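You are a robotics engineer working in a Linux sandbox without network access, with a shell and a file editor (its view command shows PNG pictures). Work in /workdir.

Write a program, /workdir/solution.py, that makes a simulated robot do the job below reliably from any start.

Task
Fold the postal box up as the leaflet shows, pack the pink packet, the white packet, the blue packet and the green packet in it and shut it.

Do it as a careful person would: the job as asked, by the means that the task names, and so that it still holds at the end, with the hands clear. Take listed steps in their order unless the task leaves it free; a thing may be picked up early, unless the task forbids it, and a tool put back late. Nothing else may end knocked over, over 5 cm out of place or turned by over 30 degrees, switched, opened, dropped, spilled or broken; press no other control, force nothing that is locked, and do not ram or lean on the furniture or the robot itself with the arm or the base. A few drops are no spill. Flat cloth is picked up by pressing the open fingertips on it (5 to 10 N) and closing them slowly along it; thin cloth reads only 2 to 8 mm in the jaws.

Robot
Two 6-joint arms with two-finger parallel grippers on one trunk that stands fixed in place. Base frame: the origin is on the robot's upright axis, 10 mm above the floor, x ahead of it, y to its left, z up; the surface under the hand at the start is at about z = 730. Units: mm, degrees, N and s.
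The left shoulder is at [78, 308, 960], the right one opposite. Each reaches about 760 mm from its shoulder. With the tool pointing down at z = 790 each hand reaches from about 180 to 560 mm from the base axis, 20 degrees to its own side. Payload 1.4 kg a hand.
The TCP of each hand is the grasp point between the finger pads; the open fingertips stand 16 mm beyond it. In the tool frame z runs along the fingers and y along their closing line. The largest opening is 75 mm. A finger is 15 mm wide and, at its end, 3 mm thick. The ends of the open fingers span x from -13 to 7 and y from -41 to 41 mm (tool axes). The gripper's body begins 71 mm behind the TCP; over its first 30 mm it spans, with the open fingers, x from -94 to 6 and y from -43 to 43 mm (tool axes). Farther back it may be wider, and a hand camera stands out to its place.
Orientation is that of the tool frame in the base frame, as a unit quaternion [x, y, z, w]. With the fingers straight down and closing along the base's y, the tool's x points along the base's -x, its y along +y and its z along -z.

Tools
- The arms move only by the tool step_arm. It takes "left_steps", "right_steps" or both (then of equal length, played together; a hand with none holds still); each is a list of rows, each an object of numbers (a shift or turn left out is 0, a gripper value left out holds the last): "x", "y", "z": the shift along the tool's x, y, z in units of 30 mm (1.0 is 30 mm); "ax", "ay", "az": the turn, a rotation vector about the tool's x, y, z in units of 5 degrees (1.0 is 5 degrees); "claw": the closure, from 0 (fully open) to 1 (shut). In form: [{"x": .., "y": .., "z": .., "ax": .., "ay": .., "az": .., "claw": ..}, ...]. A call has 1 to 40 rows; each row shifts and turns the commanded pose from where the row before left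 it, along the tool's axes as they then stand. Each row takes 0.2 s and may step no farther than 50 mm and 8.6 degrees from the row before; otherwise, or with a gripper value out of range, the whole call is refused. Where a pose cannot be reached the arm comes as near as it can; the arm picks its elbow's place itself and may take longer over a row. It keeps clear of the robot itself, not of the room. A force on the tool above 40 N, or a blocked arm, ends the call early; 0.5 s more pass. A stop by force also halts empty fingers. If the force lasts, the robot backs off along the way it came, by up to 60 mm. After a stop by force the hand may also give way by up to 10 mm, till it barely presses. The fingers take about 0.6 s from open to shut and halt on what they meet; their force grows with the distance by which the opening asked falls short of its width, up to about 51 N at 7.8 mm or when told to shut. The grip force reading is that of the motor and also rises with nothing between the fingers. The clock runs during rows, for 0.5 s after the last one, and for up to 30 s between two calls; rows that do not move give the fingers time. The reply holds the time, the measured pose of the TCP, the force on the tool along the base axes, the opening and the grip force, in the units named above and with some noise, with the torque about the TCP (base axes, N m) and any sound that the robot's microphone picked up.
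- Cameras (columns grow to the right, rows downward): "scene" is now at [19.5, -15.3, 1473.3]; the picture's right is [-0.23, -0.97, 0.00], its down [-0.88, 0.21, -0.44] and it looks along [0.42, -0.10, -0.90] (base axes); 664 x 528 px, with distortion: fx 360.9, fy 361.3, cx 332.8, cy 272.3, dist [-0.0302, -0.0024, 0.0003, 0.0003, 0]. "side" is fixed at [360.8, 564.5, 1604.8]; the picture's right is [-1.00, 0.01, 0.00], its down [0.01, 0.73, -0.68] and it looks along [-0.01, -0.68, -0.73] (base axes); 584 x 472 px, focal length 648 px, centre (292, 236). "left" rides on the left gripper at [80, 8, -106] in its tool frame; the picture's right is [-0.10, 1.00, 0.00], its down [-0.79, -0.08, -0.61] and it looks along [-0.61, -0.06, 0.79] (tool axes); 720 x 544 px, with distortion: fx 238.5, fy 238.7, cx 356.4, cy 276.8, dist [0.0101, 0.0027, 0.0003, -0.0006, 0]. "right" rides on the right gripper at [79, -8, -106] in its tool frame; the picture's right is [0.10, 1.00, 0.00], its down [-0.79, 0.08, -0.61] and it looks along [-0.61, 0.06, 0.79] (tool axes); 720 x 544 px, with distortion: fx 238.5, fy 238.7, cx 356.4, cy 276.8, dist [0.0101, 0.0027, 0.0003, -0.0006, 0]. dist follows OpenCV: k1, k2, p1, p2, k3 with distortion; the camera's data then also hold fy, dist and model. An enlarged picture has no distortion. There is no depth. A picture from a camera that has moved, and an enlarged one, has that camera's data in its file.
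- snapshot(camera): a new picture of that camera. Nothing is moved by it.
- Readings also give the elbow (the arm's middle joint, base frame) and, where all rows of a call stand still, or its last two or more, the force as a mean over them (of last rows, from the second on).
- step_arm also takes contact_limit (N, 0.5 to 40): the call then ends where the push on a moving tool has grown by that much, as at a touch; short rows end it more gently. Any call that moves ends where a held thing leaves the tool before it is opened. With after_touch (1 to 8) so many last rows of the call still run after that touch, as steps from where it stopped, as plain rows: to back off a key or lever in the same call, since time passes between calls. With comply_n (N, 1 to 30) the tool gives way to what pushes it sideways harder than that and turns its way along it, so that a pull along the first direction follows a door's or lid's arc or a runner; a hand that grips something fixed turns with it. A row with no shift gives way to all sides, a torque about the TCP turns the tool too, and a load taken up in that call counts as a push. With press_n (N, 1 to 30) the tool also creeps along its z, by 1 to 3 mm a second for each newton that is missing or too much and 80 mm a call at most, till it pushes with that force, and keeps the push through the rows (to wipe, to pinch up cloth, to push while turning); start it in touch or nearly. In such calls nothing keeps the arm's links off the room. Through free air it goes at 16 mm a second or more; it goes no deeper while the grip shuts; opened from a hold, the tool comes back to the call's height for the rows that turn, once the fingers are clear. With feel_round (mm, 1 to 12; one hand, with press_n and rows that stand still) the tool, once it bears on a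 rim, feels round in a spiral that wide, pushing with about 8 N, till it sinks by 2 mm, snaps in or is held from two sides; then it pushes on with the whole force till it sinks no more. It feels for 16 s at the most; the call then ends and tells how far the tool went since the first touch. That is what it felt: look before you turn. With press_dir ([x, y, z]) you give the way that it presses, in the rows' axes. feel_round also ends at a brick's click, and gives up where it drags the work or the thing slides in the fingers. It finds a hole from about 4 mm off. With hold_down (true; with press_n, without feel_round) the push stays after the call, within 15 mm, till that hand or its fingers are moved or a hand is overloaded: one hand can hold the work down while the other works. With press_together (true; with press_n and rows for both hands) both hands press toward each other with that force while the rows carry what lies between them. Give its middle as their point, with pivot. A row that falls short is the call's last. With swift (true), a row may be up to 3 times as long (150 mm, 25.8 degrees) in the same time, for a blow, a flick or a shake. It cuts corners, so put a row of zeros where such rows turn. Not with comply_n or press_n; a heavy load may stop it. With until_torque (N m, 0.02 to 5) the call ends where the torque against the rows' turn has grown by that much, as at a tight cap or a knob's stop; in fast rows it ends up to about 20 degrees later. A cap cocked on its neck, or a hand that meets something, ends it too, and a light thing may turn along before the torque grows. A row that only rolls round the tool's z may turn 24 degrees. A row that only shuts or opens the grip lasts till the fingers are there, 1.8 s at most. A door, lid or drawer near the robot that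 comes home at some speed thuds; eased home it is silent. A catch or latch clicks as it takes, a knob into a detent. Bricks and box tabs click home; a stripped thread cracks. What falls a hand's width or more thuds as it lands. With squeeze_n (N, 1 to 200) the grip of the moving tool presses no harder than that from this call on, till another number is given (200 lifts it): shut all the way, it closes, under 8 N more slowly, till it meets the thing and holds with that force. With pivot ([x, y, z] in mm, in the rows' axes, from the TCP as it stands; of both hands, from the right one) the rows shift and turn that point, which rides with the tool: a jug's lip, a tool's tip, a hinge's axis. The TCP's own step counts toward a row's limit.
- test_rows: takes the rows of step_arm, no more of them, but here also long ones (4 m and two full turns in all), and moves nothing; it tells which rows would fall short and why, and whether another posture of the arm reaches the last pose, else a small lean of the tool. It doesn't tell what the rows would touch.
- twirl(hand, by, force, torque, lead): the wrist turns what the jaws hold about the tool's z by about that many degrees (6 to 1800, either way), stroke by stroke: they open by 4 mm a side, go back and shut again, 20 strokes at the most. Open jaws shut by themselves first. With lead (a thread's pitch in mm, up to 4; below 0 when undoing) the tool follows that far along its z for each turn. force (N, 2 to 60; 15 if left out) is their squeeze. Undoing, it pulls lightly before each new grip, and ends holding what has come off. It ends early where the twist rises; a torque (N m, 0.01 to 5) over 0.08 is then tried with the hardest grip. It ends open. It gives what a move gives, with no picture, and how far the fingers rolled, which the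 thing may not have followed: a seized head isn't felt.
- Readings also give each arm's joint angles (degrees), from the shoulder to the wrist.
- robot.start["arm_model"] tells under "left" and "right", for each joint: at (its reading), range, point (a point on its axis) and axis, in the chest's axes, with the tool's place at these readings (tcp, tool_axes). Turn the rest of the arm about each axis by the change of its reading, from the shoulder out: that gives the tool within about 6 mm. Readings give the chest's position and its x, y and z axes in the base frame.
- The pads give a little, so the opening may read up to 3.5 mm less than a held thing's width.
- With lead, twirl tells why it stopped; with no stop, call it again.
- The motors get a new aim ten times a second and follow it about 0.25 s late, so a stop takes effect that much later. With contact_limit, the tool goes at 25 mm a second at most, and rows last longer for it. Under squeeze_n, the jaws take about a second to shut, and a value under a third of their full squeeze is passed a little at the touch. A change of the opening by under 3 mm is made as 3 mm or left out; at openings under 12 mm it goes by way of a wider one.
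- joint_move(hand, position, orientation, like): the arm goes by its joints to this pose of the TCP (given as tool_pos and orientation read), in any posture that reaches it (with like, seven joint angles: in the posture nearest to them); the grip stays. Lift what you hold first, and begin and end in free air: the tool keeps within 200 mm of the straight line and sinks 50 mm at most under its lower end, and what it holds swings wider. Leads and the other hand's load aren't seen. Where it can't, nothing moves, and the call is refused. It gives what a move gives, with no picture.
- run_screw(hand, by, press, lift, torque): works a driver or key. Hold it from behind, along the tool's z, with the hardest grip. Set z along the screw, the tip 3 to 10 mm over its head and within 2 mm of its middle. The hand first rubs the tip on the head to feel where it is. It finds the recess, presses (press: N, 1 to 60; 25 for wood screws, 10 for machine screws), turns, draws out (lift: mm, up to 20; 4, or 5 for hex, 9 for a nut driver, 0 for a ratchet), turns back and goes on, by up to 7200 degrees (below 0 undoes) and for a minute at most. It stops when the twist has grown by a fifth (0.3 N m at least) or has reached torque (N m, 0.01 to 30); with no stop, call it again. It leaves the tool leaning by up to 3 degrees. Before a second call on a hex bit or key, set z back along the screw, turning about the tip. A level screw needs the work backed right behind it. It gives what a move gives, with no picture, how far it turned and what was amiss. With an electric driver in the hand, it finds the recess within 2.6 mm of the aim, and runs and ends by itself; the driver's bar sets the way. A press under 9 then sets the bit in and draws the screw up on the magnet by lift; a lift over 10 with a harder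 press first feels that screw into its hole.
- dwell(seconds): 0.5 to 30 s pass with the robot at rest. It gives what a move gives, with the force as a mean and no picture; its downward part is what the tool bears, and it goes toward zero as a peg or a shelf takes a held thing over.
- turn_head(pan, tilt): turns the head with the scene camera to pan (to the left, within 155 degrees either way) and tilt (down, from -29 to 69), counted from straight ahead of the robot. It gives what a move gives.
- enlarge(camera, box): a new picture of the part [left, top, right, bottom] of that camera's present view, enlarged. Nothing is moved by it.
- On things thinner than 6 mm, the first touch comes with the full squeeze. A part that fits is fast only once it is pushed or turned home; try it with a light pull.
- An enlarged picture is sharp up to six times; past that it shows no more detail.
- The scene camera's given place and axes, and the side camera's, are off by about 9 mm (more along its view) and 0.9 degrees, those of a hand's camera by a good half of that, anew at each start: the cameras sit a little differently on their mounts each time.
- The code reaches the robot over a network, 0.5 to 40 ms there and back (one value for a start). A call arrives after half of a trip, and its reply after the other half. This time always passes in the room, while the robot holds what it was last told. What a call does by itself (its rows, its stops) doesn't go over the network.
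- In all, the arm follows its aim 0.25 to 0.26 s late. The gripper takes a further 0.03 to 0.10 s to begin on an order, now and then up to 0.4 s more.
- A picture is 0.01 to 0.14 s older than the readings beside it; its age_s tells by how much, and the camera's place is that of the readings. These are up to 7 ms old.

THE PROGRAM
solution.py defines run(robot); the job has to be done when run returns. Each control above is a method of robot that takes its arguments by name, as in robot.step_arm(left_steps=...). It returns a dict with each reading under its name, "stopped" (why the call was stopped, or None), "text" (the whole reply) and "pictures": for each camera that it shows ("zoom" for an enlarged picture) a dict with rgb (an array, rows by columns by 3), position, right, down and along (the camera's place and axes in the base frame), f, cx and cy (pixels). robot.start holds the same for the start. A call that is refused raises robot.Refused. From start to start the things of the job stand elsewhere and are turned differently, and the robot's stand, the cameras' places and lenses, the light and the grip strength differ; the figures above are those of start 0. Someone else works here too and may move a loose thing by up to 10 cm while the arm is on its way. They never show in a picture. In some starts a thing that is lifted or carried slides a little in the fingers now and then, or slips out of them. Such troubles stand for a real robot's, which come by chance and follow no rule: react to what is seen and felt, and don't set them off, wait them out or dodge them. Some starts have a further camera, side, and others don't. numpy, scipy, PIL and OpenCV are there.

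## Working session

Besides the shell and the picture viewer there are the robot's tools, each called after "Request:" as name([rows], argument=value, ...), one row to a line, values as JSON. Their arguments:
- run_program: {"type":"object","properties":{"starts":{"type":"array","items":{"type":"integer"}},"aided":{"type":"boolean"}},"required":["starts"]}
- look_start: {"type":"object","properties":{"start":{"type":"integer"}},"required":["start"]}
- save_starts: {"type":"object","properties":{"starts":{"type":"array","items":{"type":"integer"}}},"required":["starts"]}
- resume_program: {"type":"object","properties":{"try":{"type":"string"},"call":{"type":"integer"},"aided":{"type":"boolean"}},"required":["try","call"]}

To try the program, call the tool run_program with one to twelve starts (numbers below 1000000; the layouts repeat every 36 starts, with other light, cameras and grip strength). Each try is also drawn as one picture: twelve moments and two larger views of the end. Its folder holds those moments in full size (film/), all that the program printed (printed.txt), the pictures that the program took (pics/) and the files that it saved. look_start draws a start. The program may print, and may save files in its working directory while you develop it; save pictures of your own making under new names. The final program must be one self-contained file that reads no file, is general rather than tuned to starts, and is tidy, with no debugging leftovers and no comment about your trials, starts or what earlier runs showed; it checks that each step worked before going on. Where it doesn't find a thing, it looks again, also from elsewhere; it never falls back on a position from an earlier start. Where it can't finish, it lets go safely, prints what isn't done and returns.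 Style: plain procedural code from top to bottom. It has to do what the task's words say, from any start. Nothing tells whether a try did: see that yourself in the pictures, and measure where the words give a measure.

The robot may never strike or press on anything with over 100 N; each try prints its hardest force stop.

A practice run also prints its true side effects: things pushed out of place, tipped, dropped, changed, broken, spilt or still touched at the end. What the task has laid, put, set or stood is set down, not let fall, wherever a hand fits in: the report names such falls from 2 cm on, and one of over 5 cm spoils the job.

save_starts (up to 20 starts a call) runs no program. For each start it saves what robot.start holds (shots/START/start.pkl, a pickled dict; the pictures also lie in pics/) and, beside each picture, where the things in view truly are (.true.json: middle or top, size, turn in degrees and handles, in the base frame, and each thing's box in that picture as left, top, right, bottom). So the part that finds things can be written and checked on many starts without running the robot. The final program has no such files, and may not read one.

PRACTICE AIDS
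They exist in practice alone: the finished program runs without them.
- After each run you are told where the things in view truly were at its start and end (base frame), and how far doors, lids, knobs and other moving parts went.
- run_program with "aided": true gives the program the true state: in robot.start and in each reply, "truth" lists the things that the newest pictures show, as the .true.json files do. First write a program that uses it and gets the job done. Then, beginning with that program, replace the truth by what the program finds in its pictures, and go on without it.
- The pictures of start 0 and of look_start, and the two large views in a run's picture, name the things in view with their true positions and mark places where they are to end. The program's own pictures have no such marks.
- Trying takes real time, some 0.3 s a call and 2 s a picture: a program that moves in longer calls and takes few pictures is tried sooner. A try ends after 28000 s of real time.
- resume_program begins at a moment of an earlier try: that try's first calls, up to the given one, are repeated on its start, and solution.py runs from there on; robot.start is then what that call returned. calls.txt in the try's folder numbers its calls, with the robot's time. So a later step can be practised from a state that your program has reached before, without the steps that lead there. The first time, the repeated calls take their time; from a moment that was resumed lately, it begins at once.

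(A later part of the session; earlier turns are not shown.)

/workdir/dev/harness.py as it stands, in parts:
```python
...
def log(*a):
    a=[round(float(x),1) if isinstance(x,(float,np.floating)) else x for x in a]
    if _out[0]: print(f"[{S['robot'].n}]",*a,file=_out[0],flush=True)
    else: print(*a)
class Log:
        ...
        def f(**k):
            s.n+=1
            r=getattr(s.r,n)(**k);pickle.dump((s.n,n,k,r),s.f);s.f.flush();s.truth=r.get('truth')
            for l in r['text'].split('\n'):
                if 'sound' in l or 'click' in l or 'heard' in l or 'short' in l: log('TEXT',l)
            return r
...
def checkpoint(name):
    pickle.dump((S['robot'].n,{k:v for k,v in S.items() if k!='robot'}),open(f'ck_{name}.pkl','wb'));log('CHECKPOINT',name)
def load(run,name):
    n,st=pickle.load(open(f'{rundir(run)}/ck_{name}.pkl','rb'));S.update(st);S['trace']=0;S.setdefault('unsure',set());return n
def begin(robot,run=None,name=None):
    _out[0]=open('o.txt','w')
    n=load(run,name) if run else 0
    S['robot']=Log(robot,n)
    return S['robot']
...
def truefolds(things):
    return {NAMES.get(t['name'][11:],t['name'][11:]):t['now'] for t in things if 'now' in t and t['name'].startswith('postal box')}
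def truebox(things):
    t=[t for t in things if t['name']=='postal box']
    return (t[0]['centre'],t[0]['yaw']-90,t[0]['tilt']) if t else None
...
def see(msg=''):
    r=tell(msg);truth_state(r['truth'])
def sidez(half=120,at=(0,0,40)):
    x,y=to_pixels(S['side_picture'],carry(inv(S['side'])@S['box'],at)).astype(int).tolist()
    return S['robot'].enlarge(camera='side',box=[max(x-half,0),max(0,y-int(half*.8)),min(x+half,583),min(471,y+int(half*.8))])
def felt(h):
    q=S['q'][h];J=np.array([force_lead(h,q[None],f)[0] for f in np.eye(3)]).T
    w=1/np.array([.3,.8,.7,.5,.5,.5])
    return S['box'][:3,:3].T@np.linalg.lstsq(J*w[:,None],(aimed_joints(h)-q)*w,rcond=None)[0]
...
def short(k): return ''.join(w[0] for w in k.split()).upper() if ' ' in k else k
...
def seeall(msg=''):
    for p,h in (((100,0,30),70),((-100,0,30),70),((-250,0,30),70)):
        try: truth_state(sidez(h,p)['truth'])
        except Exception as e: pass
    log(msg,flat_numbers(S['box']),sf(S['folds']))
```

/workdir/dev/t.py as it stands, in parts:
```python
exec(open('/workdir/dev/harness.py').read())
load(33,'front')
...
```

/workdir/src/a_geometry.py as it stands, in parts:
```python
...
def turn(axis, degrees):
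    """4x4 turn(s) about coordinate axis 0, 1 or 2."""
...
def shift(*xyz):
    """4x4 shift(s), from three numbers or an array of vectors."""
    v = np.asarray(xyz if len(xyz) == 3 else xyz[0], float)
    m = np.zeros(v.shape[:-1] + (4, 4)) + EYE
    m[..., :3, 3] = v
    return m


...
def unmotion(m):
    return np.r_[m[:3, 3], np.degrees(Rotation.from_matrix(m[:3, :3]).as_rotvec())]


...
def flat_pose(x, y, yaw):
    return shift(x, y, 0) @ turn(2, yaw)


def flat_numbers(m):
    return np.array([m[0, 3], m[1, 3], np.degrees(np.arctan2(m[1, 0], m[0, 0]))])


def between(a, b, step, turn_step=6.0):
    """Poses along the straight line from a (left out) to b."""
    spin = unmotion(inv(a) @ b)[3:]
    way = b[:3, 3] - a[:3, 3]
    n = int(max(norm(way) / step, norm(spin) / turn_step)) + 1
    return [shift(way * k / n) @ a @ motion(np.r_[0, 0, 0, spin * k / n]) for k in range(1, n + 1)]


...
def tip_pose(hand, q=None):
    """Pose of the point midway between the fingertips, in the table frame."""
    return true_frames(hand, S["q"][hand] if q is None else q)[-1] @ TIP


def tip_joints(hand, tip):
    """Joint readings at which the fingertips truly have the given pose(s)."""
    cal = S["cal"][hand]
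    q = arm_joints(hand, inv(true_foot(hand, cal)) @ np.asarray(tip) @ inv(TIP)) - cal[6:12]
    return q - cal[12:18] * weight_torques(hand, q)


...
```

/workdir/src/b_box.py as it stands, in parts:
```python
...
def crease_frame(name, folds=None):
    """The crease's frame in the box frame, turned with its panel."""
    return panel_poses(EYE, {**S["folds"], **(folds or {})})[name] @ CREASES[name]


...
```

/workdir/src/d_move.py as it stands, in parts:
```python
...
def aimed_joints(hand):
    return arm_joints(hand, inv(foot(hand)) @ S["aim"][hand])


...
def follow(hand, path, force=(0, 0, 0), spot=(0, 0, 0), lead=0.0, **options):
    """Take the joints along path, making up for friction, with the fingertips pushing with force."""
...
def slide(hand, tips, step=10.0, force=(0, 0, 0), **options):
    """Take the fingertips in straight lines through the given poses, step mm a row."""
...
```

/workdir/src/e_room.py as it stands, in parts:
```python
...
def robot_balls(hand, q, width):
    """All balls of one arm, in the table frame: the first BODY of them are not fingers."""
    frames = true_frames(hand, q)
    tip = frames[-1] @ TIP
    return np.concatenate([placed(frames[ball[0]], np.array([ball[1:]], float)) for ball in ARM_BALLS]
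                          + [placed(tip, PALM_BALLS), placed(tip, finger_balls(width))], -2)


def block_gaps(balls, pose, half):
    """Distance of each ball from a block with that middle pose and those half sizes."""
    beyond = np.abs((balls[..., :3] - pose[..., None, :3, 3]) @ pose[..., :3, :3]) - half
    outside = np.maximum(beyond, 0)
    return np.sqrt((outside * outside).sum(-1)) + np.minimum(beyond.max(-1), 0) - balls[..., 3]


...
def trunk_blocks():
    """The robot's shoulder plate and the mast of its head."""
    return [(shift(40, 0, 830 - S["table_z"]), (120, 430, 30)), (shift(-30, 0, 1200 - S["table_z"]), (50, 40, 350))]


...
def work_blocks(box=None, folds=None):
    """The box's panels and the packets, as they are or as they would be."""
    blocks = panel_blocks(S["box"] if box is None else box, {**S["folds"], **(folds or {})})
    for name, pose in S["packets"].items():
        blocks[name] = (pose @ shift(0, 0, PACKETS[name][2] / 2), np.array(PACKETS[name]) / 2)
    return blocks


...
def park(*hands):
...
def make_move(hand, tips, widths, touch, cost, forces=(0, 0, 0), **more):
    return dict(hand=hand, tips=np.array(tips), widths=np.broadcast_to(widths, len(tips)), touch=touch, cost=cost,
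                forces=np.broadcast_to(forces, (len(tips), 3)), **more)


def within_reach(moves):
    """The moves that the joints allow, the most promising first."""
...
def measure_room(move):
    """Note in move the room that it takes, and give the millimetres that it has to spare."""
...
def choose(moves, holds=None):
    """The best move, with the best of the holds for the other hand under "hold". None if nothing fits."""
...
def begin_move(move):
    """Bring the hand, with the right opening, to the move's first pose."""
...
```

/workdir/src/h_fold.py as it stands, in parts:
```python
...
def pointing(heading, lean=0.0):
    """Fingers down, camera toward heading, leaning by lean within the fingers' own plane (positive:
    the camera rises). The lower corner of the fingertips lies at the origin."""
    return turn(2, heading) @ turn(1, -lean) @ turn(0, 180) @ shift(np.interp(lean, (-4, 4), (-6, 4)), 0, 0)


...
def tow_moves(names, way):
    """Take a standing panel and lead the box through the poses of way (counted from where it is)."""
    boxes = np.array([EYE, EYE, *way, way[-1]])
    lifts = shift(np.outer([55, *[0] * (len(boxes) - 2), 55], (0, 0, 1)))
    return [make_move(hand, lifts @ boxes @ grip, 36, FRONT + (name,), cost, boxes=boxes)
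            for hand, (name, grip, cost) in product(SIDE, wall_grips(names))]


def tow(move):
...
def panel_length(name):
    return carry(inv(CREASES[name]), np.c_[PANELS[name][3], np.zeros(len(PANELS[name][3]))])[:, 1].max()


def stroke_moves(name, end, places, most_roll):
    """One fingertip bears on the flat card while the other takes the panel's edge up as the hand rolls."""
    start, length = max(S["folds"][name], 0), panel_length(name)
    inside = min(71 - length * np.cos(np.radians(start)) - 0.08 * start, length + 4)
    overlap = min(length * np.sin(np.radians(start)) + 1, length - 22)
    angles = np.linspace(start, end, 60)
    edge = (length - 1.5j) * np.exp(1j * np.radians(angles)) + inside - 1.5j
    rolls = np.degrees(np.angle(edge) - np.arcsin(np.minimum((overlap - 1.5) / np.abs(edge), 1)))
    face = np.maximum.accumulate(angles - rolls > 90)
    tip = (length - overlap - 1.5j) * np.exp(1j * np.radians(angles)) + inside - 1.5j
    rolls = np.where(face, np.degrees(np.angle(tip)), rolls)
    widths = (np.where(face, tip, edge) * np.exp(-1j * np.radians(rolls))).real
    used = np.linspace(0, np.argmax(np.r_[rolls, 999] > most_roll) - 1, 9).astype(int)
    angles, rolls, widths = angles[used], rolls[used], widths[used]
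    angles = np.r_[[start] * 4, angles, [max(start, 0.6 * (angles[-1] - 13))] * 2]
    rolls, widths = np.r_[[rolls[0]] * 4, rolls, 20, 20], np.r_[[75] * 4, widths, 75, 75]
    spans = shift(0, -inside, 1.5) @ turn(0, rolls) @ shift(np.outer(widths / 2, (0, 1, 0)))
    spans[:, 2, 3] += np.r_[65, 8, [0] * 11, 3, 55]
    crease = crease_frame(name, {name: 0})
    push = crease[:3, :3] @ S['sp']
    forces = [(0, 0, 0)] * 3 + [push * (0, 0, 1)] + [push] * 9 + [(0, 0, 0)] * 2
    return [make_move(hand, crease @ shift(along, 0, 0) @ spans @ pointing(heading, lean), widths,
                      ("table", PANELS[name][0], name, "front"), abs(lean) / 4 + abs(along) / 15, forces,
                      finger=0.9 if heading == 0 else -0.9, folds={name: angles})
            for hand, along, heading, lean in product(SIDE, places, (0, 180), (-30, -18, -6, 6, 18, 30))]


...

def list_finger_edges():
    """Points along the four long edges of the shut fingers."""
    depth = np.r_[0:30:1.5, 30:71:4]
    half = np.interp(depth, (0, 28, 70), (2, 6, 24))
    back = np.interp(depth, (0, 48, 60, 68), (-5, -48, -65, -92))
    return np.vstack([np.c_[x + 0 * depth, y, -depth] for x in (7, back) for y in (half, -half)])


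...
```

```bash
cd /workdir && python3 - <<'E'
p='src/h_fold.py';s=open(p).read()
a=s.index('def stroke_moves');b=s.index('def list_finger_edges')
new='''def span_moves(name, inside, rows, press, places):
    """Moves in which one fingertip bears on the flat card, inside mm from a crease, and the other finger works
    the panel from outside. A row: roll of the hand about that fingertip, opening, and the panel's angle."""
    rolls, widths, angles = np.array([rows[0]] * 3 + rows + [rows[-1]], float).T
    crease = crease_frame(name, {name: 0})
    lifts = shift(np.outer([60, 7, *[0] * len(rows), 0, 55], (0, 0, 1)))
    spans = lifts @ turn(0, rolls) @ shift(np.outer(widths / 2, (0, 1, 0)))
    forces = [(0, 0, 0)] * 3 + [(0, 0, -press)] * len(rows) + [(0, 0, 0)]
    moves = []
    for hand, along, heading, lean in product(SIDE, places, (0, 180), (-30, -18, -6, 6, 18, 30)):
        bearing, lie = crease @ shift(along, -inside, CARD / 2), pointing(heading, lean)
        moves.append(make_move(hand, bearing @ spans @ lie, widths, ("table", PANELS[name][0], name, "front"),
                               abs(lean) / 4 + abs(along) / 15, forces, finger=0.8 * np.cos(np.radians(heading)),
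                               folds={name: angles}, bearing=bearing, lie=lie, rolls=rolls))
    return moves


def lift_moves(name, roll, places):
    """Close the jaws on the panel's edge and roll the hand inward."""
    start, length = S["folds"][name], panel_length(name)
    inside = (75 - length) / 2 if start < 32 else 8
    shut = inside + length * np.cos(np.radians(start)) if start < 32 else CARD
    more = start + 12 if start < 32 else 90
    rows = [(-2, 75, start), (-2, shut, more), (roll / 2, shut, more + roll / 2), (roll, shut, more + roll),
            (0, min(shut + 40, 75), start + 15)]
    return span_moves(name, inside, rows, 24 if start < 10 else 16 if start < 32 else 10, places)


def nip_moves(name, end, places):
    """Nip a standing panel down toward the card that it hangs on."""
    start, length = S["folds"][name], panel_length(name)
    inside, out = min(length + 4, 46), 0.62 * length
    angles = np.linspace(start, end, 8)
    edge, tip = ((r - 1.5j) * np.exp(1j * np.radians(angles)) + inside - 1.5j for r in (length, out))
    rolls = np.angle(tip)
    widths = np.maximum(np.abs(tip), (edge * np.exp(-1j * rolls)).real)
    rows = list(zip(np.degrees(rolls), widths, angles))
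    return span_moves(name, inside, [(rows[0][0], 75, start)] + rows + [(20, 75, 85)], 18, places)


def land(move):
    """Set the fingertips down on their place and press. Where they come down amiss, do it again."""
    hand, goal = move["hand"], S["box"] @ move["tips"][2]
    begin_move(move)
    offset = np.zeros(3)
    for _ in range(4):
        slide(hand, shift(offset + (0, 0, 10)) @ goal, 12)
        slide(hand, shift(offset - (0, 0, 4)) @ goal, 2.5)
        e1 = tip_pose(hand)[:3, 3] - goal[:3, 3]
        spot = (0, move.get("finger", 0) * move["widths"][3] / 2, 0)
        forces = np.outer((0.1, 0.25, 0.45, 0.7, 1), S["box"][:3, :3] @ move["forces"][3])
        done = follow(hand, [tip_joints(hand, shift(offset) @ goal)] * 5, forces, spot)
        miss = (tip_pose(hand) - goal)[:3, 3] * (1, 1, 0)
        log("land", S["box"][:3, :3].T @ e1, S["box"][:3, :3].T @ (tip_pose(hand) - goal)[:3, 3], felt(hand), unmotion(inv(goal) @ tip_pose(hand))[3:])
        if done and norm(miss) < 4.5:
            break
        offset -= 0.8 * miss
        slide(hand, tip_pose(hand))
    return done


def span_to(move, roll, width, inward=0.0, share=1.0, rows=3, **options):
    """Roll the hand about its bearing fingertip, and shift it to suit that opening."""
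    hand, bearing = move["hand"], S["box"] @ move["bearing"]
    goal = tip_joints(hand, bearing @ turn(0, roll) @ shift(0, width / 2, 0) @ move["lie"])
    force = bearing[:3, :3] @ (0, -inward, move["forces"][3][2])
    spot = (0, share * np.sign(move["finger"]) * width / 2, 0)
    ok = np.isfinite(goal).all() and follow(hand, np.linspace(S["want"][hand], goal, rows + 1)[1:], force, spot, **options)
    spantrace(move, roll, width)
    return ok


def leave_span(move):
    hand = move["hand"]
    span_to(move, move["rolls"][-1], move["widths"][-1], rows=6, jaws=(S["width"][hand], move["widths"][-1]))
    slide(hand, tip_pose(hand), jaws=move["widths"][-1], squeeze_n=200)
    slide(hand, shift(0, 0, 55) @ tip_pose(hand), 10)


def lift(move):
    hand, press = move["hand"], -move["forces"][3][2]
    log("lift", hand, move["score"], move["path"][3])
    park(OTHER[hand])
    if land(move):
        asked = 75
        while asked > 0 and S["width"][hand] < asked + 3:
            asked = max(asked - 10, 0)
            span_to(move, -2, asked + 2, 0, 0.75, 2, jaws=asked, squeeze_n=18 if press > 20 else 13)
        for roll in np.linspace(0, move["rolls"].max(), 6)[1:]:
            width = S["width"][hand]
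            if not span_to(move, roll, width, 0.2 * press * (width > 10), 1.25, jaws=max(width - 10, 0)):
                break
        if S["width"][hand] < 10:
            span_to(move, 0, CARD, rows=8, jaws=0)
    leave_span(move)


def nip(move):
    hand = move["hand"]
    log("nip", hand, move["score"], move["path"][3])
    park(OTHER[hand])
    if land(move):
        for roll, width in zip(move["rolls"][4:-2], move["widths"][4:-2]):
            if not span_to(move, roll, width, 3, 0.8, jaws=(S["width"][hand], width - 1), squeeze_n=20):
                break
    leave_span(move)


'''
s=s[:a]+new+s[b:]
open(p,'w').write(s)
open('dev/harness.py','a').write('''def spantrace(move,roll,width):
    if S.get('trace'):
        h=move['hand'];t=S['robot'].truth or [];f=truefolds(t);b=truebox(t)
        R=lambda v:' '.join(f'{x:.0f}' for x in v)
        T=inv(S['box']@move['bearing'])@tip_pose(h)@inv(move['lie'])@shift(0,-S['width'][h]/2,0)
        log(' '.join(f"{short(k)} {f.get(k,np.nan):.0f}" for k in list(move['folds'])+list(S.get('watch',()))),'| roll',R([roll,unmotion(T)[3]]),'at',R(T[:3,3]),'| F',R(move['bearing'][:3,:3].T@felt(h)),'w',R([width,S['width'][h],S['reply'][h+'_finger_force']]),'| box',R(flat_numbers(inv(S['box'])@flat_pose(*b[0][:2],b[1]))) if b else '')
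''')
E
cat > solution.py <<'E'
exec(open('/workdir/dev/harness.py').read())
def run(robot):
    robot=begin(robot,41,'towed');see()
    S['watch']=()
    S['trace']=1
    for n in ('right wing',):
        for k in range(5):
            if S['folds'][n]>60:
                m=choose(nip_moves(n,168,(0,-25,25)));nip(m);S['folds'][n]=85
            else:
                for roll in (44,36,28):
                    m=choose(lift_moves(n,roll,(0,-25,25)))
                    if m: break
                lift(m);S['folds'][n]+=22
            seeall()
            if S['folds'][n]>78: break
    park(*SIDE);sidez(120,(-150,0,30))
    checkpoint('wings')
E
python3 dev/dry.py 1500
```

```text
W nan | roll 44 44 at -0 0 -0 | F 0 -0 -23 w 2 2 0 | box 
[596] RW nan | roll 0 0 at -0 0 -0 | F 0 -0 -24 w 3 2 0 | box 
[597] RW nan | roll 0 -0 at -0 -0 -0 | F 0 5 -24 w 75 75 0 | box 
[602]  [471.  22.  51.] front 90 top 79 inner 100 RS 89 RFE 90 RBE -3 RW 22 LS 89 LFE 90 LBE 84
[602] lift right 30.5 [ 52.6  40.5 107.1  38.9  91.8   5.4]
[606] land [-0.1 -0.  -4. ] [-0.1 -0.  -0. ] [ -0.    2.2 -16.2] [-0.  0. -0.]
[607] RW nan | roll -2 -2 at -0 1 -0 | F -0 1 -16 w 67 65 0 | box 
[608] RW nan | roll -2 -2 at -0 1 -0 | F -0 1 -16 w 57 55 0 | box 
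[609] RW nan | roll -2 -2 at -0 1 -0 | F 0 1 -16 w 47 45 0 | box 
[610] RW nan | roll -2 -2 at -0 1 -0 | F 0 1 -16 w 37 35 0 | box 
[611] RW nan | roll -2 -2 at -0 1 -0 | F 0 0 -16 w 27 25 0 | box 
[612] RW nan | roll -2 -2 at -0 1 -0 | F 0 0 -16 w 17 15 0 | box 
[613] RW nan | roll -2 -2 at -0 1 -0 | F -0 -0 -16 w 7 5 0 | box 
[614] RW nan | roll -2 -2 at -0 -0 -0 | F -0 -0 -16 w 2 2 0 | box 
[615] RW nan | roll 9 9 at -0 0 -0 | F -0 0 -16 w 2 2 0 | box 
[616] RW nan | roll 18 18 at -0 0 -0 | F 0 0 -15 w 2 2 0 | box 
[617] RW nan | roll 26 26 at -0 0 -0 | F 0 -0 -15 w 2 2 0 | box 
[618] RW nan | roll 35 35 at -0 0 -0 | F 0 -0 -15 w 2 2 0 | box 
[619] RW nan | roll 44 44 at -0 0 -0 | F 0 -0 -15 w 2 2 0 | box 
[620] RW nan | roll 0 0 at -0 0 -0 | F 0 -0 -16 w 3 2 0 | box 
[621] RW nan | roll 0 -0 at -0 -0 -0 | F 0 3 -16 w 75 75 0 | box 
[626]  [471.  22.  51.] front 90 top 79 inner 100 RS 89 RFE 90 RBE -3 RW 44 LS 89 LFE 90 LBE 84
 dry time 0.5Traceback (most recent call last):
  File "/workdir/dev/dry.py", line 28, in <module>
    try: run(Fake())
         ~~~^^^^^^^^
  File "<string>", line 14, in run
  File "/workdir/src/h_fold.py", line 141, in lift
    hand, press = move["hand"], -move["forces"][3][2]
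                  ~~~~^^^^^^^^
TypeError: 'NoneType' object is not subscriptable
```

```bash
cd /workdir && cat >> dev/harness.py <<'E'
def why(moves,n=8):
    ms=within_reach(moves);log('why: reach',len(ms),'of',len(moves))
    for m in ms[:n]:
        sp=measure_room(m);balls=robot_balls(m['hand'],m['path'],m['widths'])
        blocks=work_blocks(S['box']@m.get('boxes',EYE),m.get('folds'))
        near=balls[...,4:,:];out=[]
        g={k:block_gaps(near,*b) for k,b in blocks.items()};g['table']=near[...,2]-near[...,3]
        for k,x in g.items():
            out.append((1.5*x[:,:BODY-4].min()-3,k+' body',np.unravel_index(x[:,:BODY-4].argmin(),x[:,:BODY-4].shape)))
            if k not in m['touch']: out.append((3*x[:,BODY-4:].min()-3,k+' finger',x[:,BODY-4:].min(1).argmin()))
        for k,b in zip(('plate','mast','leaflet','o2','o3'),trunk_blocks()+S['obstacles']):
            x=block_gaps(near,*b);out.append((x.min()-8,k,np.unravel_index(x.argmin(),x.shape)))
        w=min(out,key=lambda o:o[0])
        log('  ',m['hand'],'score',m['score'],'spare',sp,'|',w[0],w[1],np.array(w[2]),m['path'][len(m['path'])//2])
E
cat > /tmp/t.py <<'E'
exec(open('/workdir/dev/harness.py').read())
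load(41,'towed')
for n in ('right wing','left wing','flap'):
  S['folds'][n]=40
  why(lift_moves(n,44,(0,-25,25)),4)
  S['folds'][n]=70
  why(nip_moves(n,168,(0,-25,25)),4)
  S['folds'][n]=85
E
python3 /tmp/t.py
```

```text
why: reach 16 of 72
   right score 28.5 spare -34.7 | -29.5 plate [ 2 12] [ 47.9  28.6 126.   19.8  91.5   0.4]
   right score 28.5 spare -18.2 | -8.5 plate [ 2 12] [ 48.2  36.6 114.4  35.5  92.3   1. ]
   right score 26.8 spare -37.7 | -31.1 plate [ 2 12] [ 47.5  25.  132.5  17.   91.5   0.1]
   right score 26.8 spare -27.8 | -13.1 plate [ 2 12] [ 47.9  33.  121.4  32.1  92.3   0.7]
why: reach 17 of 72
   right score 28.5 spare 30 | 36.8 plate [12 12] [ 27.2  38.6 113.   37.3  58.9 -20.7]
   right score 28.5 spare 30 | 53.3 plate [13 22] [ 29.7  46.  101.8  52.1  63.8 -23.9]
   right score 26.8 spare 21.3 | 21.3 plate [12 12] [ 25.3  35.6 119.   35.4  59.2 -22.9]
   right score 26.8 spare 30 | 37.5 plate [13 22] [ 28.2  42.7 108.7  49.2  64.3 -25.5]
why: reach 16 of 72
   right score 28.5 spare -5.8 | -5.8 leaflet [ 2 85] [ 15.8  40.4 104.4  32.1  85.3 -31.2]
   right score 28.5 spare -12.8 | -12.8 leaflet [ 2 85] [ 18.2  47.7  93.2  46.   92.1 -29.2]
   right score 26.8 spare -7.9 | -7.9 leaflet [ 2 75] [ 17.9  43.8  98.   35.   85.4 -29.1]
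   right score 26.8 spare -12.4 | -12.4 leaflet [ 2 75] [ 20.   51.5  85.6  49.8  91.9 -27.4]
why: reach 31 of 72
   right score 28.5 spare 30 | 62.7 leaflet [12 49] [ 33.2  32.5 125.8   5.1 117.8 -19.8]
   right score 28.5 spare 30 | 55.8 leaflet [12 85] [ 33.9  39.6 113.5  23.7 122.2 -12.8]
   left score 26.8 spare 30 | 37.1 left back ear body [11 14] [49.7 58.6 77.  14.3 88.5 98.9]
   right score 26.8 spare 30 | 46.4 leaflet [12 33] [ 34.5  35.8 119.1   9.1 118.2 -18.4]
why: reach 29 of 72
   right score 28.5 spare -20.9 | -14.5 plate [ 2 12] [ 13.2  19.7 142.   13.9  93.9  55.9]
   right score 26.8 spare -6.6 | -6.6 left wing body [ 6 15] [  9.   22.  138.1  15.2  93.6  51.6]
   right score 26.8 spare -36.4 | -31.1 plate [ 2 12] [ 18.1  17.5 145.5  12.9  94.3  60.7]
   right score 26.8 spare -17.2 | -8.9 plate [ 2 12] [ 12.8  23.5 139.5  20.2  84.4  55.2]
why: reach 40 of 72
   right score 28.5 spare 30 | 39.9 plate [12 12] [ 25.7  44.3 103.9  59.  109.2  70.9]
   right score 28.5 spare 19.1 | 19.1 left wing body [ 9 15] [ 21.3  48.1  99.6  63.8 100.3  68.3]
   right score 28.5 spare 17.5 | 19.1 right wing body [ 9 13] [ 40.   41.5 113.   56.2 102.3 -96.1]
   right score 26.9 spare 28.3 | 28.3 plate [12 94] [ 35.4  42.4 108.9  61.5  92.9 -99.7]
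```

```bash
cd /workdir && python3 - <<'E'
p='src/h_fold.py';s=open(p).read()
s=s.replace('''    inside = (75 - length) / 2 if start < 32 else 8
    shut = inside + length * np.cos(np.radians(start)) if start < 32 else CARD
    more = start + 12 if start < 32 else 90
    rows = [(-2, 75, start),''','''    inside = (75 - length) / 2 if start < 32 else 9
    across = inside + length * np.cos(np.radians(start))
    shut, more = (across, start + 12) if start < 32 else (CARD, 90)
    rows = [(-2, min(across + 15, 75), start),''')
s=s.replace("        asked = 75\n",'        asked = move["widths"][3]\n')
s=s.replace("(0, min(shut + 40, 75), start + 15)","(0, min(shut + 30, 75), start + 15)")
open(p,'w').write(s)
E
sed -i "s/('right wing',)/('left wing',)/" solution.py; python3 dev/dry.py 6000 | grep -v roll
```

```text
[577]  None 
[577] lift right 41.0 [  9.1  36.5 112.   20.   76.9 -36.5]
[582] land [-0.1  0.  -4. ] [-0.1  0.  -0. ] [ -0.   -3.  -25.7] [-0.  0.  0.]
[602]  [471.  22.  51.] front 90 top 79 inner 100 RS 89 RFE 90 RBE -3 LS 89 LFE 90 LBE 84 LW 23
[602] lift right 53.8 [  6.5  33.7 117.2  18.3  76.4 -39.1]
[607] land [-0.1  0.  -4. ] [-0.1  0.  -0. ] [ -0.   -1.9 -17.1] [-0.  0.  0.]
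[626]  [471.  22.  51.] front 90 top 79 inner 100 RS 89 RFE 90 RBE -3 LS 89 LFE 90 LBE 84 LW 45
[626] lift right 53.8 [  6.5  33.6 117.2  18.4  76.4 -39.1]
[631] land [-0.1  0.  -4. ] [-0.1  0.  -0. ] [ -0.   -0.9 -10.5] [-0.  0.  0.]
[649]  [471.  22.  51.] front 90 top 79 inner 100 RS 89 RFE 90 RBE -3 LS 89 LFE 90 LBE 84 LW 67
[649] nip right 58.5 [ 25.7  32.4 119.6  13.8 106.  -24.6]
[654] land [-0.1  0.  -4. ] [-0.1  0.  -0. ] [ -0.   -1.3 -15. ] [-0.  0. -0.]
[668]  [471.  22.  51.] front 90 top 79 inner 100 RS 89 RFE 90 RBE -3 LS 89 LFE 90 LBE 84 LW 85
[670] CHECKPOINT wings
 dry time 0.5
```

Request:
resume_program(try="041_start25", call=576, aided=true)

```text
start 25: the program ran to its end; ended at 1060 s after 124 calls; force stops 2, the hardest at 46 N; side effects: none; picture: runs/043_start25/film.png
truly, at the start (base frame, mm): postal box middle [399.0, -1.0, 736.0], turned 151.0 degrees; packet middle [579.0, 335.0, 748.0], turned -2.0 degrees; postal box inside top [398.0, -2.0, 738.0], turned 151.0 degrees; packet middle [517.0, 255.0, 744.0], turned 3.0 degrees; packet middle [587.0, 162.0, 745.0], turned -153.0 degrees; packet middle [694.0, 255.0, 749.0], turned -61.0 degrees; postal box back wall middle [344.0, -103.0, 736.0], turned to -0.0 degrees (shut 90.0, open 0.0); postal box right back ear middle [229.0, -40.0, 736.0], turned to 0.0 degrees (shut 90.0, open 0.0); postal box lid middle [291.0, -200.0, 736.0], turned to 0.0 degrees (shut 90.0, open 0.0); postal box right side middle [284.0, 61.0, 736.0], turned to 0.0 degrees (shut 90.0, open 0.0); postal box right lid wing middle [183.0, -145.0, 736.0], turned to 0.0 degrees (shut 90.0, open 0.0); postal box left back ear middle [459.0, -164.0, 736.0], turned to 0.0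 degrees (shut 90.0, open 0.0); postal box left side middle [514.0, -63.0, 736.0], turned to 0.0 degrees (shut 90.0, open 0.0); postal box right front ear middle [340.0, 165.0, 736.0], turned to -0.0 degrees (shut 90.0, open 0.0); postal box left lid wing middle [395.0, -260.0, 736.0], turned to 0.0 degrees (shut 90.0, open 0.0); postal box front wall middle [454.0, 101.0, 736.0], turned to -0.0 degrees (shut 90.0, open 0.0)
truly, at the end (base frame, mm): postal box middle [449.0, 36.0, 736.0], turned 142.0 degrees; packet middle [579.0, 335.0, 748.0], turned -2.0 degrees; postal box inside top [448.0, 35.0, 738.0], turned 142.0 degrees; packet middle [517.0, 255.0, 744.0], turned 3.0 degrees; packet middle [587.0, 162.0, 745.0], turned -153.0 degrees; packet middle [694.0, 255.0, 749.0], turned -61.0 degrees; plywood divider middle [93.0, -647.0, 793.0], turned -127.0 degrees; plywood divider middle [71.0, -677.0, 793.0], turned -127.0 degrees; plywood divider middle [48.0, -708.0, 793.0], turned -127.0 degrees; plywood divider middle [25.0, -738.0, 793.0], turned -127.0 degrees; divider holder middle [48.0, -708.0, 747.0], turned -127.0 degrees; postal box lid flap middle [242.0, -224.0, 736.0], turned to 0.1 degrees (shut 90.0, open 0.0); postal box left lid wing middle [388.0, -208.0, 755.0], turned to 82.2 degrees (shut 90.0, open 0.0); plywood divider middle [3.0, -769.0, 793.0], turned -127.0 degrees
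truly, parts that move: postal box back wall turns from 90 (shut) to 0 (open) degrees: -0 at the start, -0.1 to 0.3 on the way, -0 at the end; postal box right back ear turns from 90 (shut) to 0 (open) degrees: 0 at the start, -3.4 to 0 on the way, -3.4 at the end; postal box lid turns from 90 (shut) to 0 (open) degrees: 0 at the start, 0 to 1.9 on the way, 0 at the end; postal box right side turns from 90 (shut) to 0 (open) degrees: 0 at the start, 0 to 88.9 on the way, 88.8 at the end; postal box right lid wing turns from 90 (shut) to 0 (open) degrees: 0 at the start, 0 to 0.1 on the way, 0.1 at the end; postal box left back ear turns from 90 (shut) to 0 (open) degrees: 0 at the start, 0 to 83.8 on the way, 83.7 at the end; postal box left side turns from 90 (shut) to 0 (open) degrees: 0 at the start, 0 to 88.9 on the way, 88.8 at the end; postal box right front ear turns from 90 (shut) to 0 (open) degrees: -0 at the start, -0 to -0 on the way, -0 at the end
```

```bash
cd /workdir && dev/o
```

```text
/workdir/runs/043_start25
[577]  ([471.0, 22.0, 736.0], 51.0, 0) 
[577] lift right 41.0 [  9.1  36.5 112.   20.   76.9 -36.5]
[582] land [0.2 0.8 1. ] [-2.4 -0.3 -1.1] [  0.   -2.8 -25. ] [ 0.2  0.5 -0.2]
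[583] LW 1 | roll -2 -2 at 4 -1 -1 | F -0 3 -24 w 64 63 0 | box -0 -1 -0
[584] LW 1 | roll -2 -2 at 4 -0 -2 | F -0 2 -24 w 54 55 14 | box -0 -1 -0
[585] LW 3 | roll -2 -1 at 3 1 -1 | F -0 1 -23 w 44 54 15 | box -0 -1 -0
[586] LW 17 | roll 9 8 at 5 -2 -2 | F 1 -2 -20 w 54 52 13 | box -0 -1 -0
[587] LW 8 | roll 18 17 at 6 5 -2 | F 2 -5 -14 w 52 40 0 | box 0 0 -0
[588] LW 8 | roll 26 26 at 6 3 -2 | F 2 -8 -12 w 40 32 0 | box -1 1 -0
[589] LW 8 | roll 35 34 at 7 2 -3 | F 1 -8 -16 w 32 23 0 | box -1 1 -0
[590] LW 8 | roll 44 43 at 5 3 -3 | F 2 -9 -17 w 23 14 0 | box -1 1 -0
[591] STOPPED stopped in row 2 (right hand): the force on the tool passed its limit at 40 N (the readings are from after the stop); the commanded pose is now the measured one
[591] LW 8 | roll 0 46 at -2 10 6 | F 0 -0 0 w 75 24 0 | box 3 -3 -1
[596]  [457.  27.  51.] front 90 top 79 inner 100 RS 89 RFE 90 RBE -3 LS 89 LFE 90 LBE 84 LW 8
[596] lift right 51.7 [ 11.7  38.  109.6  29.8  85.1 -35.4]
[602] land [-9.2  8.5  1.4] [-10.4   8.2  -1.3] [  0.3  -3.1 -26. ] [-1.  4. -1.]
[606] land [ 4.1 -1.1  1.4] [ 3.  -1.3 -1.2] [  0.1  -3.1 -25.1] [-0.6  2.6 -1.2]
[607] LW 8 | roll -2 -2 at -0 2 -1 | F -0 3 -23 w 64 64 0 | box -0 -1 -0
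[608] LW 8 | roll -2 -3 at -1 1 -1 | F -0 2 -22 w 54 52 1 | box -0 -1 -0
[609] LW 9 | roll -2 -2 at -1 0 -1 | F -0 2 -22 w 44 52 16 | box -0 -1 -0
[610] LW 23 | roll 9 7 at 0 -2 -1 | F 0 -2 -18 w 52 51 15 | box -0 -1 -0
[611] LW 35 | roll 18 16 at 1 -3 -1 | F -0 -3 -17 w 51 50 15 | box -0 -1 -0
[612] LW 46 | roll 26 25 at 1 -1 -1 | F -0 -5 -14 w 50 46 10 | box -0 -1 -0
[613] LW 50 | roll 35 35 at 1 7 -4 | F 1 -10 -14 w 46 37 9 | box 0 0 -0
[614] LW 58 | roll 44 44 at -1 5 -2 | F 1 -10 -17 w 37 36 16 | box -0 4 -0
[615] STOPPED stopped in row 4 (right hand): the force on the tool passed its limit at 46 N (the readings are from after the stop); the commanded pose is now the measured one
[615] LW 25 | roll 0 36 at 4 15 3 | F 0 -0 -0 w 75 62 0 | box 0 1 -0
[620]  [455.  29.  51.] front 90 top 79 inner 100 RS 89 RFE 90 RBE -3 LS 89 LFE 90 LBE 84 LW 25
[620] lift right 56.2 [ 12.3  37.5 110.3  29.5  85.1 -34.8]
[626] land [0.4 8.8 1.4] [-1.   7.3  0.4] [ -0.3  -2.9 -17.3] [-1.8  0.4  0.6]
[630] land [ 4.2 -2.4  1.1] [ 2.8 -3.8 -0.5] [ -0.5  -2.3 -15.5] [-0.6 -0.5  0.2]
[634] land [ 2.6 -3.2  0.5] [ 2.9 -3.2 -0.4] [ -0.4  -2.3 -16. ] [-0.5 -0.7  0.1]
[635] LW 25 | roll -2 -3 at -4 3 -0 | F 0 2 -14 w 61 61 1 | box 1 -1 -0
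[636] LW 25 | roll -2 -3 at -4 3 0 | F 0 2 -14 w 51 48 0 | box -0 -1 -0
[637] LW 27 | roll -2 -2 at -4 3 0 | F -0 1 -14 w 41 47 10 | box -0 -1 -0
[638] LW 41 | roll 9 8 at -2 1 -0 | F 0 -1 -10 w 47 45 10 | box -0 -1 -0
[639] LW 51 | roll 18 18 at -4 7 0 | F 0 -4 -8 w 45 36 6 | box 1 1 -0
[640] LW 59 | roll 26 27 at -4 6 0 | F 0 -7 -7 w 36 33 13 | box 1 3 -0
[641] LW 68 | roll 35 36 at -3 4 -1 | F 0 -7 -10 w 33 32 10 | box 1 5 -0
[642] LW 78 | roll 44 45 at -3 4 -1 | F 1 -6 -12 w 32 32 8 | box 1 5 -0
[643] LW 37 | roll 0 1 at -5 7 -0 | F 0 2 -16 w 75 75 0 | box 1 5 -0
[648]  [452.  34.  51.] front 90 top 79 inner 100 RS 89 RFE 90 RBE -3 LS 89 LFE 90 LBE 84 LW 37
[648] lift right 58.5 [ 15.2  40.5 104.5  32.   85.3 -31.8]
[653] land [2.6 6.4 0.9] [ 1.9  5.9 -0. ] [ -0.4  -2.2 -10.8] [-1.7 -0.3  0.3]
[657] land [0.3 1.7 0.7] [0.3 1.8 0. ] [ -0.6  -2.1 -10.3] [-1.7 -0.5  0.4]
[658] LW 37 | roll -2 -3 at -1 1 0 | F 0 1 -9 w 48 47 0 | box 0 0 -0
[659] LW 37 | roll -2 -3 at -1 1 0 | F 0 1 -9 w 38 38 0 | box 0 0 -0
[660] LW 50 | roll -2 -3 at -2 2 1 | F 0 1 -9 w 28 28 3 | box 0 0 -0
[661] LW 66 | roll -2 -3 at -2 2 0 | F 0 1 -9 w 18 18 3 | box 0 0 -0
[662] LW 82 | roll -2 -3 at -2 2 1 | F 0 1 -9 w 8 7 3 | box 0 0 -0
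[663] LW 87 | roll -2 -2 at -2 4 1 | F -0 0 -9 w 2 2 25 | box 1 -1 -0
[664] LW 98 | roll 9 8 at -2 3 0 | F -0 -0 -5 w 2 2 24 | box 1 -1 -0
[665] LW 105 | roll 18 17 at -2 3 0 | F -0 -1 -3 w 2 3 26 | box 0 0 -0
[666] LW 109 | roll 26 25 at -2 1 -0 | F -1 -2 -4 w 3 5 13 | box 0 1 -0
[667] LW 112 | roll 35 34 at -2 -0 -0 | F -1 -2 -6 w 5 9 15 | box -0 4 -0
[668] LW 114 | roll 44 43 at -2 -1 -0 | F -1 -2 -6 w 9 13 14 | box -0 4 1
[669] LW 64 | roll 0 -0 at -2 2 0 | F 0 1 -11 w 33 33 0 | box -0 4 1
[674]  [449.  36.  52.] front 90 top 79 inner 101 RS 89 RFE 90 RBE -3 LS 89 LFE 90 LBE 84 LW 64
[674] nip right 58.5 [ 28.5  30.9 122.1  13.7 105.6 -22.6]
[679] land [-0.5  6.6 -0.6] [-0.7  8.3 -1.9] [ -0.1  -2.6 -12.7] [-3.  -0.4  0.3]
[683] land [ 4.3 -0.3 -0.2] [ 4.1  1.7 -1.7] [ -0.4  -3.  -13.8] [-2.8 -1.   0.5]
[684] LW 64 | roll 20 17 at -2 -4 -1 | F -0 -2 -9 w 71 70 0 | box 0 0 0
[685] LW 72 | roll 24 22 at -3 -4 -1 | F 0 -3 -9 w 64 62 0 | box 0 0 0
[686] LW 88 | roll 28 26 at -3 -3 -1 | F 0 -2 -13 w 56 54 0 | box 0 0 0
[687] LW 103 | roll 31 29 at -2 -3 -2 | F 0 -2 -14 w 47 45 0 | box 0 0 0
[688] LW 115 | roll 32 31 at -3 -3 -1 | F -0 -2 -15 w 37 38 0 | box 0 0 0
[689] LW 128 | roll 31 30 at -5 -2 -0 | F 0 -2 -18 w 31 30 0 | box 0 0 0
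[690] LW 144 | roll 26 26 at -5 -1 0 | F 1 -2 -18 w 25 23 0 | box 0 0 0
[691] LW 162 | roll 14 14 at -5 0 -0 | F 1 -2 -20 w 21 20 0 | box 0 0 0
[692] LW 82 | roll 20 20 at -4 2 0 | F 0 2 -12 w 75 74 0 | box 0 0 0
[697]  [449.  36.  52.] front 90 top 79 inner 101 RS 89 RFE 90 RBE -3 LS 89 LFE 90 LBE 84 LW 82
[700] CHECKPOINT wings
```

```bash
cd /workdir && python3 - <<'E'
p='src/h_fold.py';s=open(p).read()
a=s.index('def span_moves');b=s.index('def list_finger_edges')
new='''def span_moves(name, inside, rows, press, places):
    """Moves in which one fingertip bears on the flat card, inside mm from a crease, and the other finger works
    the panel from outside. A row: roll of the hand about that fingertip, opening, and the panel's angle."""
    rolls, widths, angles = np.array([rows[0]] * 3 + rows + [rows[-1]], float).T
    crease = crease_frame(name, {name: 0})
    lifts = shift(np.outer([60, 7, *[0] * len(rows), 5, 55], (0, 0, 1)))
    spans = lifts @ turn(0, rolls) @ shift(np.outer(widths / 2, (0, 1, 0)))
    forces = [(0, 0, 0)] * 3 + [(0, 0, -press)] * (len(rows) - 1) + [(0, 0, 0)] * 2
    moves = []
    for hand, along, heading, lean in product(SIDE, places, (0, 180), (-30, -18, -6, 6, 18, 30)):
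        bearing, lie = crease @ shift(along, -inside, CARD / 2), pointing(heading, lean)
        moves.append(make_move(hand, bearing @ spans @ lie, widths, ("table", PANELS[name][0], name, "front"),
                               abs(lean) / 4 + abs(along) / 15, forces, finger=0.8 * np.cos(np.radians(heading)),
                               folds={name: angles}, bearing=bearing, lie=lie, rolls=rolls))
    return moves


def lift_moves(name, roll, places):
    """Close the jaws on the edge of a panel that lies low, and roll the hand inward."""
    start, length = S["folds"][name], panel_length(name)
    across = length * np.cos(np.radians(start))
    inside = 61 - across
    rows = [(-2, 75, start), (-2, 61, start), (roll / 2, 56, start + 0.8 * roll), (roll, across, start + 12 + roll),
            (roll / 2, 70, start + 20)]
    return span_moves(name, inside, rows, 25 if start < 15 else 20, places)


def nip_moves(name, end, places):
    """Nip a standing panel down toward the card that it hangs on."""
    start, length = S["folds"][name], panel_length(name)
    inside, out = min(length + 3, 61 - length * np.cos(np.radians(start)), 47), 0.62 * length
    angles = np.linspace(start, min(end, 125 + 45 * (inside / length) ** 3), 9)
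    edge, tip = ((r - 1.5j) * np.exp(1j * np.radians(angles)) + inside - 1.5j for r in (length, out))
    rolls = np.radians(np.clip(np.degrees(np.angle(tip)), -2, np.maximum(0.8 * (angles - 55), -2)))
    widths = np.maximum((tip * np.exp(-1j * rolls)).real, (edge * np.exp(-1j * rolls)).real)
    rows = list(zip(np.degrees(rolls), widths, angles))
    return span_moves(name, inside, [(rows[0][0], 75, start)] + rows + [(20, 75, 85)], 17, places)


def land(move):
    """Set the fingertips down on their place and press. Where they come down amiss, do it again."""
    hand, goal = move["hand"], S["box"] @ move["tips"][2]
    begin_move(move)
    move["offset"] = np.zeros(3)
    for _ in range(4):
        slide(hand, shift(move["offset"] + (0, 0, 10)) @ goal, 12)
        slide(hand, shift(move["offset"] - (0, 0, 4)) @ goal, 2.5)
        miss = (tip_pose(hand) - goal)[:3, 3] * (1, 1, 0)
        log("land", S["box"][:3, :3].T @ (tip_pose(hand) - goal)[:3, 3])
        if norm(miss) < 4:
            break
        move["offset"] -= 0.7 * miss
    forces = np.outer((0.1, 0.25, 0.45, 0.7, 1), S["box"][:3, :3] @ move["forces"][3])
    return follow(hand, [tip_joints(hand, shift(move["offset"]) @ goal)] * 5, forces,
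                  (0, move.get("finger", 0) * move["widths"][3] / 2, 0))


def span_to(move, roll, width, inward=0.0, share=1.0, rows=3, **options):
    """Roll the hand about its bearing fingertip, and shift it to suit that opening."""
    hand, bearing = move["hand"], shift(move["offset"]) @ S["box"] @ move["bearing"]
    goal = tip_joints(hand, bearing @ turn(0, roll) @ shift(0, width / 2, 0) @ move["lie"])
    force = bearing[:3, :3] @ (0, -inward, move["forces"][3][2])
    spot = (0, share * np.sign(move["finger"]) * width / 2, 0)
    ok = np.isfinite(goal).all() and follow(hand, np.linspace(S["want"][hand], goal, rows + 1)[1:], force, spot, **options)
    spantrace(move, roll, width)
    return ok


def leave_span(move):
    hand = move["hand"]
    follow(hand, np.linspace(aimed_joints(hand), S["q"][hand], 4)[1:])
    slide(hand, S["box"] @ move["tips"][-2], 4, jaws=(S["width"][hand], *[move["widths"][-2]] * 2), squeeze_n=200)
    slide(hand, S["box"] @ move["tips"][-1], 10)


def lift(move):
    hand = move["hand"]
    log("lift", hand, move["score"], move["path"][3])
    park(*SIDE)
    if land(move):
        span_to(move, -2, 63, 1, 0.75, jaws=56, squeeze_n=22)
        span_to(move, -2, 58, 5, 0.9, jaws=25)
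        for roll in np.linspace(0, move["rolls"].max(), 5)[1:]:
            if S["width"][hand] < 28 or not span_to(move, roll, S["width"][hand], 6 - roll / 12, 1.25, 6, jaws=25):
                break
    leave_span(move)


def nip(move):
    hand = move["hand"]
    log("nip", hand, move["score"], move["path"][3])
    park(*SIDE)
    if land(move):
        for roll, width in zip(move["rolls"][4:-2], move["widths"][4:-2]):
            if not span_to(move, roll, width, 3, 0.8, jaws=(S["width"][hand], width - 1), squeeze_n=20):
                break
    leave_span(move)


'''
s=s[:a]+new+s[b:]
open(p,'w').write(s)
E
cat > solution.py <<'E'
exec(open('/workdir/dev/harness.py').read())
def run(robot):
    robot=begin(robot,43,'wings');see()
    S['watch']=()
    tow(choose(tow_moves(['front'],between(EYE,inv(S['box'])@flat_pose(490,25,48),40,10))));park(*SIDE);see()
    S['trace']=1
    for n in ('flap','right wing',):
        for k in range(5):
            if S['folds'][n]>33:
                m=choose(nip_moves(n,170,(0,-25,25)));nip(m)
            else:
                for roll in (44,36,28):
                    m=choose(lift_moves(n,roll,(0,-25,25)))
                    if m: break
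                lift(m)
            S['folds'][n]=.6*(max(m['folds'][n])-13)
            seeall()
            if S['folds'][n]>80: break
    park(*SIDE);sidez(120,(-150,0,30))
    checkpoint('wings')
E
python3 dev/dry.py 9000 | grep -v 'roll\|land'
```

```text
[701]  None 
[709]  None 
[709] lift right 25.9 [  7.7  24.5 138.2  20.7  84.6  53.1]
[721]  [490.  25.  48.] front 90 top 79 inner 101 flap 26 RS 89 RFE 90 RBE -3 LS 89 LFE 90 LBE 84 LW 82
[721] lift right 24.0 [  8.7  21.1 140.1  14.2  93.8  54.3]
[735]  [490.  25.  48.] front 90 top 79 inner 101 flap 41 RS 89 RFE 90 RBE -3 LS 89 LFE 90 LBE 84 LW 82
 dry time 0.5Traceback (most recent call last):
  File "/workdir/dev/dry.py", line 28, in <module>
    try: run(Fake())
         ~~~^^^^^^^^
  File "<string>", line 10, in run
  File "/workdir/src/h_fold.py", line 150, in nip
    hand = move["hand"]
           ~~~~^^^^^^^^
TypeError: 'NoneType' object is not subscriptable
```

```bash
cd /workdir && sed -i 's/flat_pose(490,25,48)/flat_pose(470,30,58)/' solution.py; python3 dev/dry.py 9000 | grep -v 'roll\|land'
```

```text
[701]  None 
[709]  None 
[709] lift right 34.6 [  5.5  26.2 135.1  23.3  85.3  40.9]
[721]  [470.  30.  58.] front 90 top 79 inner 101 flap 26 RS 89 RFE 90 RBE -3 LS 89 LFE 90 LBE 84 LW 82
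[721] lift right 35.5 [  6.5  22.4 137.9  14.5  92.7  42.1]
[735]  [470.  30.  58.] front 90 top 79 inner 101 flap 41 RS 89 RFE 90 RBE -3 LS 89 LFE 90 LBE 84 LW 82
 dry time 0.4Traceback (most recent call last):
  File "/workdir/dev/dry.py", line 28, in <module>
    try: run(Fake())
         ~~~^^^^^^^^
  File "<string>", line 10, in run
  File "/workdir/src/h_fold.py", line 150, in nip
    hand = move["hand"]
           ~~~~^^^^^^^^
TypeError: 'NoneType' object is not subscriptable
```

```bash
cd /workdir && cat > /tmp/t.py <<'E'
exec(open('/workdir/dev/harness.py').read())
load(43,'wings');S['box']=flat_pose(480,30,55)
for n in ('right wing','flap'):
  S['folds'][n]=40
  ms=nip_moves(n,168,(0,-25,25));print(ms[0]['rolls'],ms[0]['widths'],ms[0]['folds'])
  why(ms,4)
  S['folds'][n]=0
E
python3 /tmp/t.py
```

```text
[-2.  -2.  -2.  -2.  -2.  -1.5  9.  19.5 30.  40.5 46.5 50.  51.6 20.  20. ] [75.  75.  75.  75.  61.1 54.8 52.7 49.5 45.4 40.3 33.5 25.6 17.8 75.  75. ] {'right wing': array([ 40. ,  40. ,  40. ,  40. ,  40. ,  53.1,  66.2,  79.4,  92.5, 105.6, 118.7, 131.8, 145. ,  85. ,  85. ])}
why: reach 13 of 72
   right score 28.5 spare -0.0 | 9.1 plate [ 2 12] [ 33.6  34.5 116.1  31.8  69.6 -17. ]
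   right score 26.8 spare -13.7 | -5.2 plate [ 2 12] [ 31.9  31.2 122.3  29.7  69.7 -18.9]
   right score 26.8 spare 13.7 | 20.1 left wing body [12  5] [ 35.1  37.9 109.6  34.3  69.6 -15.4]
   right score 25.5 spare -24.9 | -4.3 plate [ 1 12] [ 30.6  27.  129.5  15.   65.2 -15.5]
[-2.  -2.  -2.  -2.  -2.  -1.5  9.1 19.6 30.1 40.6 46.3 49.8 51.2 20.  20. ] [75.  75.  75.  75.  61.1 54.8 52.7 49.5 45.3 40.3 33.3 25.3 17.7 75.  75. ] {'flap': array([ 40. ,  40. ,  40. ,  40. ,  40. ,  53.2,  66.3,  79.5,  92.6, 105.8, 119. , 132.1, 145.3,  85. ,  85. ])}
why: reach 18 of 72
   right score 22.5 spare -53.4 | -53.4 right back ear body [12  5] [ 47.6  34.8 135.5  25.4 122.8 -94.9]
   left score 20.8 spare -32.4 | -32.4 plate [ 2 12] [61.6 53.9 82.  10.4 86.8 32.3]
   right score 20.8 spare -37.7 | -29.3 plate [2 6] [ 53.4  35.2 135.   28.7 121.1 -88.5]
   right score 20.8 spare -40.8 | -40.8 right back ear body [12  5] [ 46.5  31.2 132.8  33.2 111.2 -95.1]
```

```bash
cd /workdir && python3 - <<'E'
p='src/h_fold.py';s=open(p).read()
s=s.replace("min(end, 125 + 45 * (inside / length) ** 3), 9)","end if inside > 0.85 * length else 115, 9)")
s=s.replace("np.maximum(0.8 * (angles - 55), -2)))","np.clip(0.8 * (angles - 55), -2, 38 if angles[-1] > 115 else 25)))")
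open(p,'w').write(s)
E
sed -i 's/flat_pose(470,30,58)/flat_pose(480,30,55)/' solution.py; python3 dev/dry.py 19000 | grep -v 'roll\|land'
```

```text
[701]  None 
[709]  None 
[709] lift right 29.0 [  7.4  25.4 136.5  22.2  85.   45.8]
[721]  [480.  30.  55.] front 90 top 79 inner 101 flap 26 RS 89 RFE 90 RBE -3 LS 89 LFE 90 LBE 84 LW 82
[721] lift right 31.2 [  8.4  21.8 138.9  14.3  93.1  47. ]
[735]  [480.  30.  55.] front 90 top 79 inner 101 flap 41 RS 89 RFE 90 RBE -3 LS 89 LFE 90 LBE 84 LW 82
[735] nip right 56.1 [  5.5  28.9 129.9  25.4  85.1  43.9]
[756]  [480.  30.  55.] front 90 top 79 inner 101 flap 61 RS 89 RFE 90 RBE -3 LS 89 LFE 90 LBE 84 LW 82
[756] nip right 58.5 [ 14.1  26.1 129.9  24.6  98.3  52.5]
[776]  [480.  30.  55.] front 90 top 79 inner 101 flap 94 RS 89 RFE 90 RBE -3 LS 89 LFE 90 LBE 84 LW 82
[776] lift right 51.1 [ 50.1  41.  106.1  39.2  92.5  -1.1]
[789]  [480.  30.  55.] front 90 top 79 inner 101 flap 94 RS 89 RFE 90 RBE -3 RW 26 LS 89 LFE 90 LBE 84 LW 82
[789] lift right 54.8 [ 49.5  41.1 106.   39.2  92.6  -1.7]
[803]  [480.  30.  55.] front 90 top 79 inner 101 flap 94 RS 89 RFE 90 RBE -3 RW 41 LS 89 LFE 90 LBE 84 LW 82
[803] nip right 56.4 [ 48.6  41.2 105.8  39.3  92.7  -2.6]
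[824]  [480.  30.  55.] front 90 top 79 inner 101 flap 94 RS 89 RFE 90 RBE -3 RW 61 LS 89 LFE 90 LBE 84 LW 82
[824] nip right 58.5 [ 42.8  38.  110.9  38.7  86.5  -9.1]
[844]  [480.  30.  55.] front 90 top 79 inner 101 flap 94 RS 89 RFE 90 RBE -3 RW 94 LS 89 LFE 90 LBE 84 LW 82
[846] CHECKPOINT wings
 dry time 1.0
```

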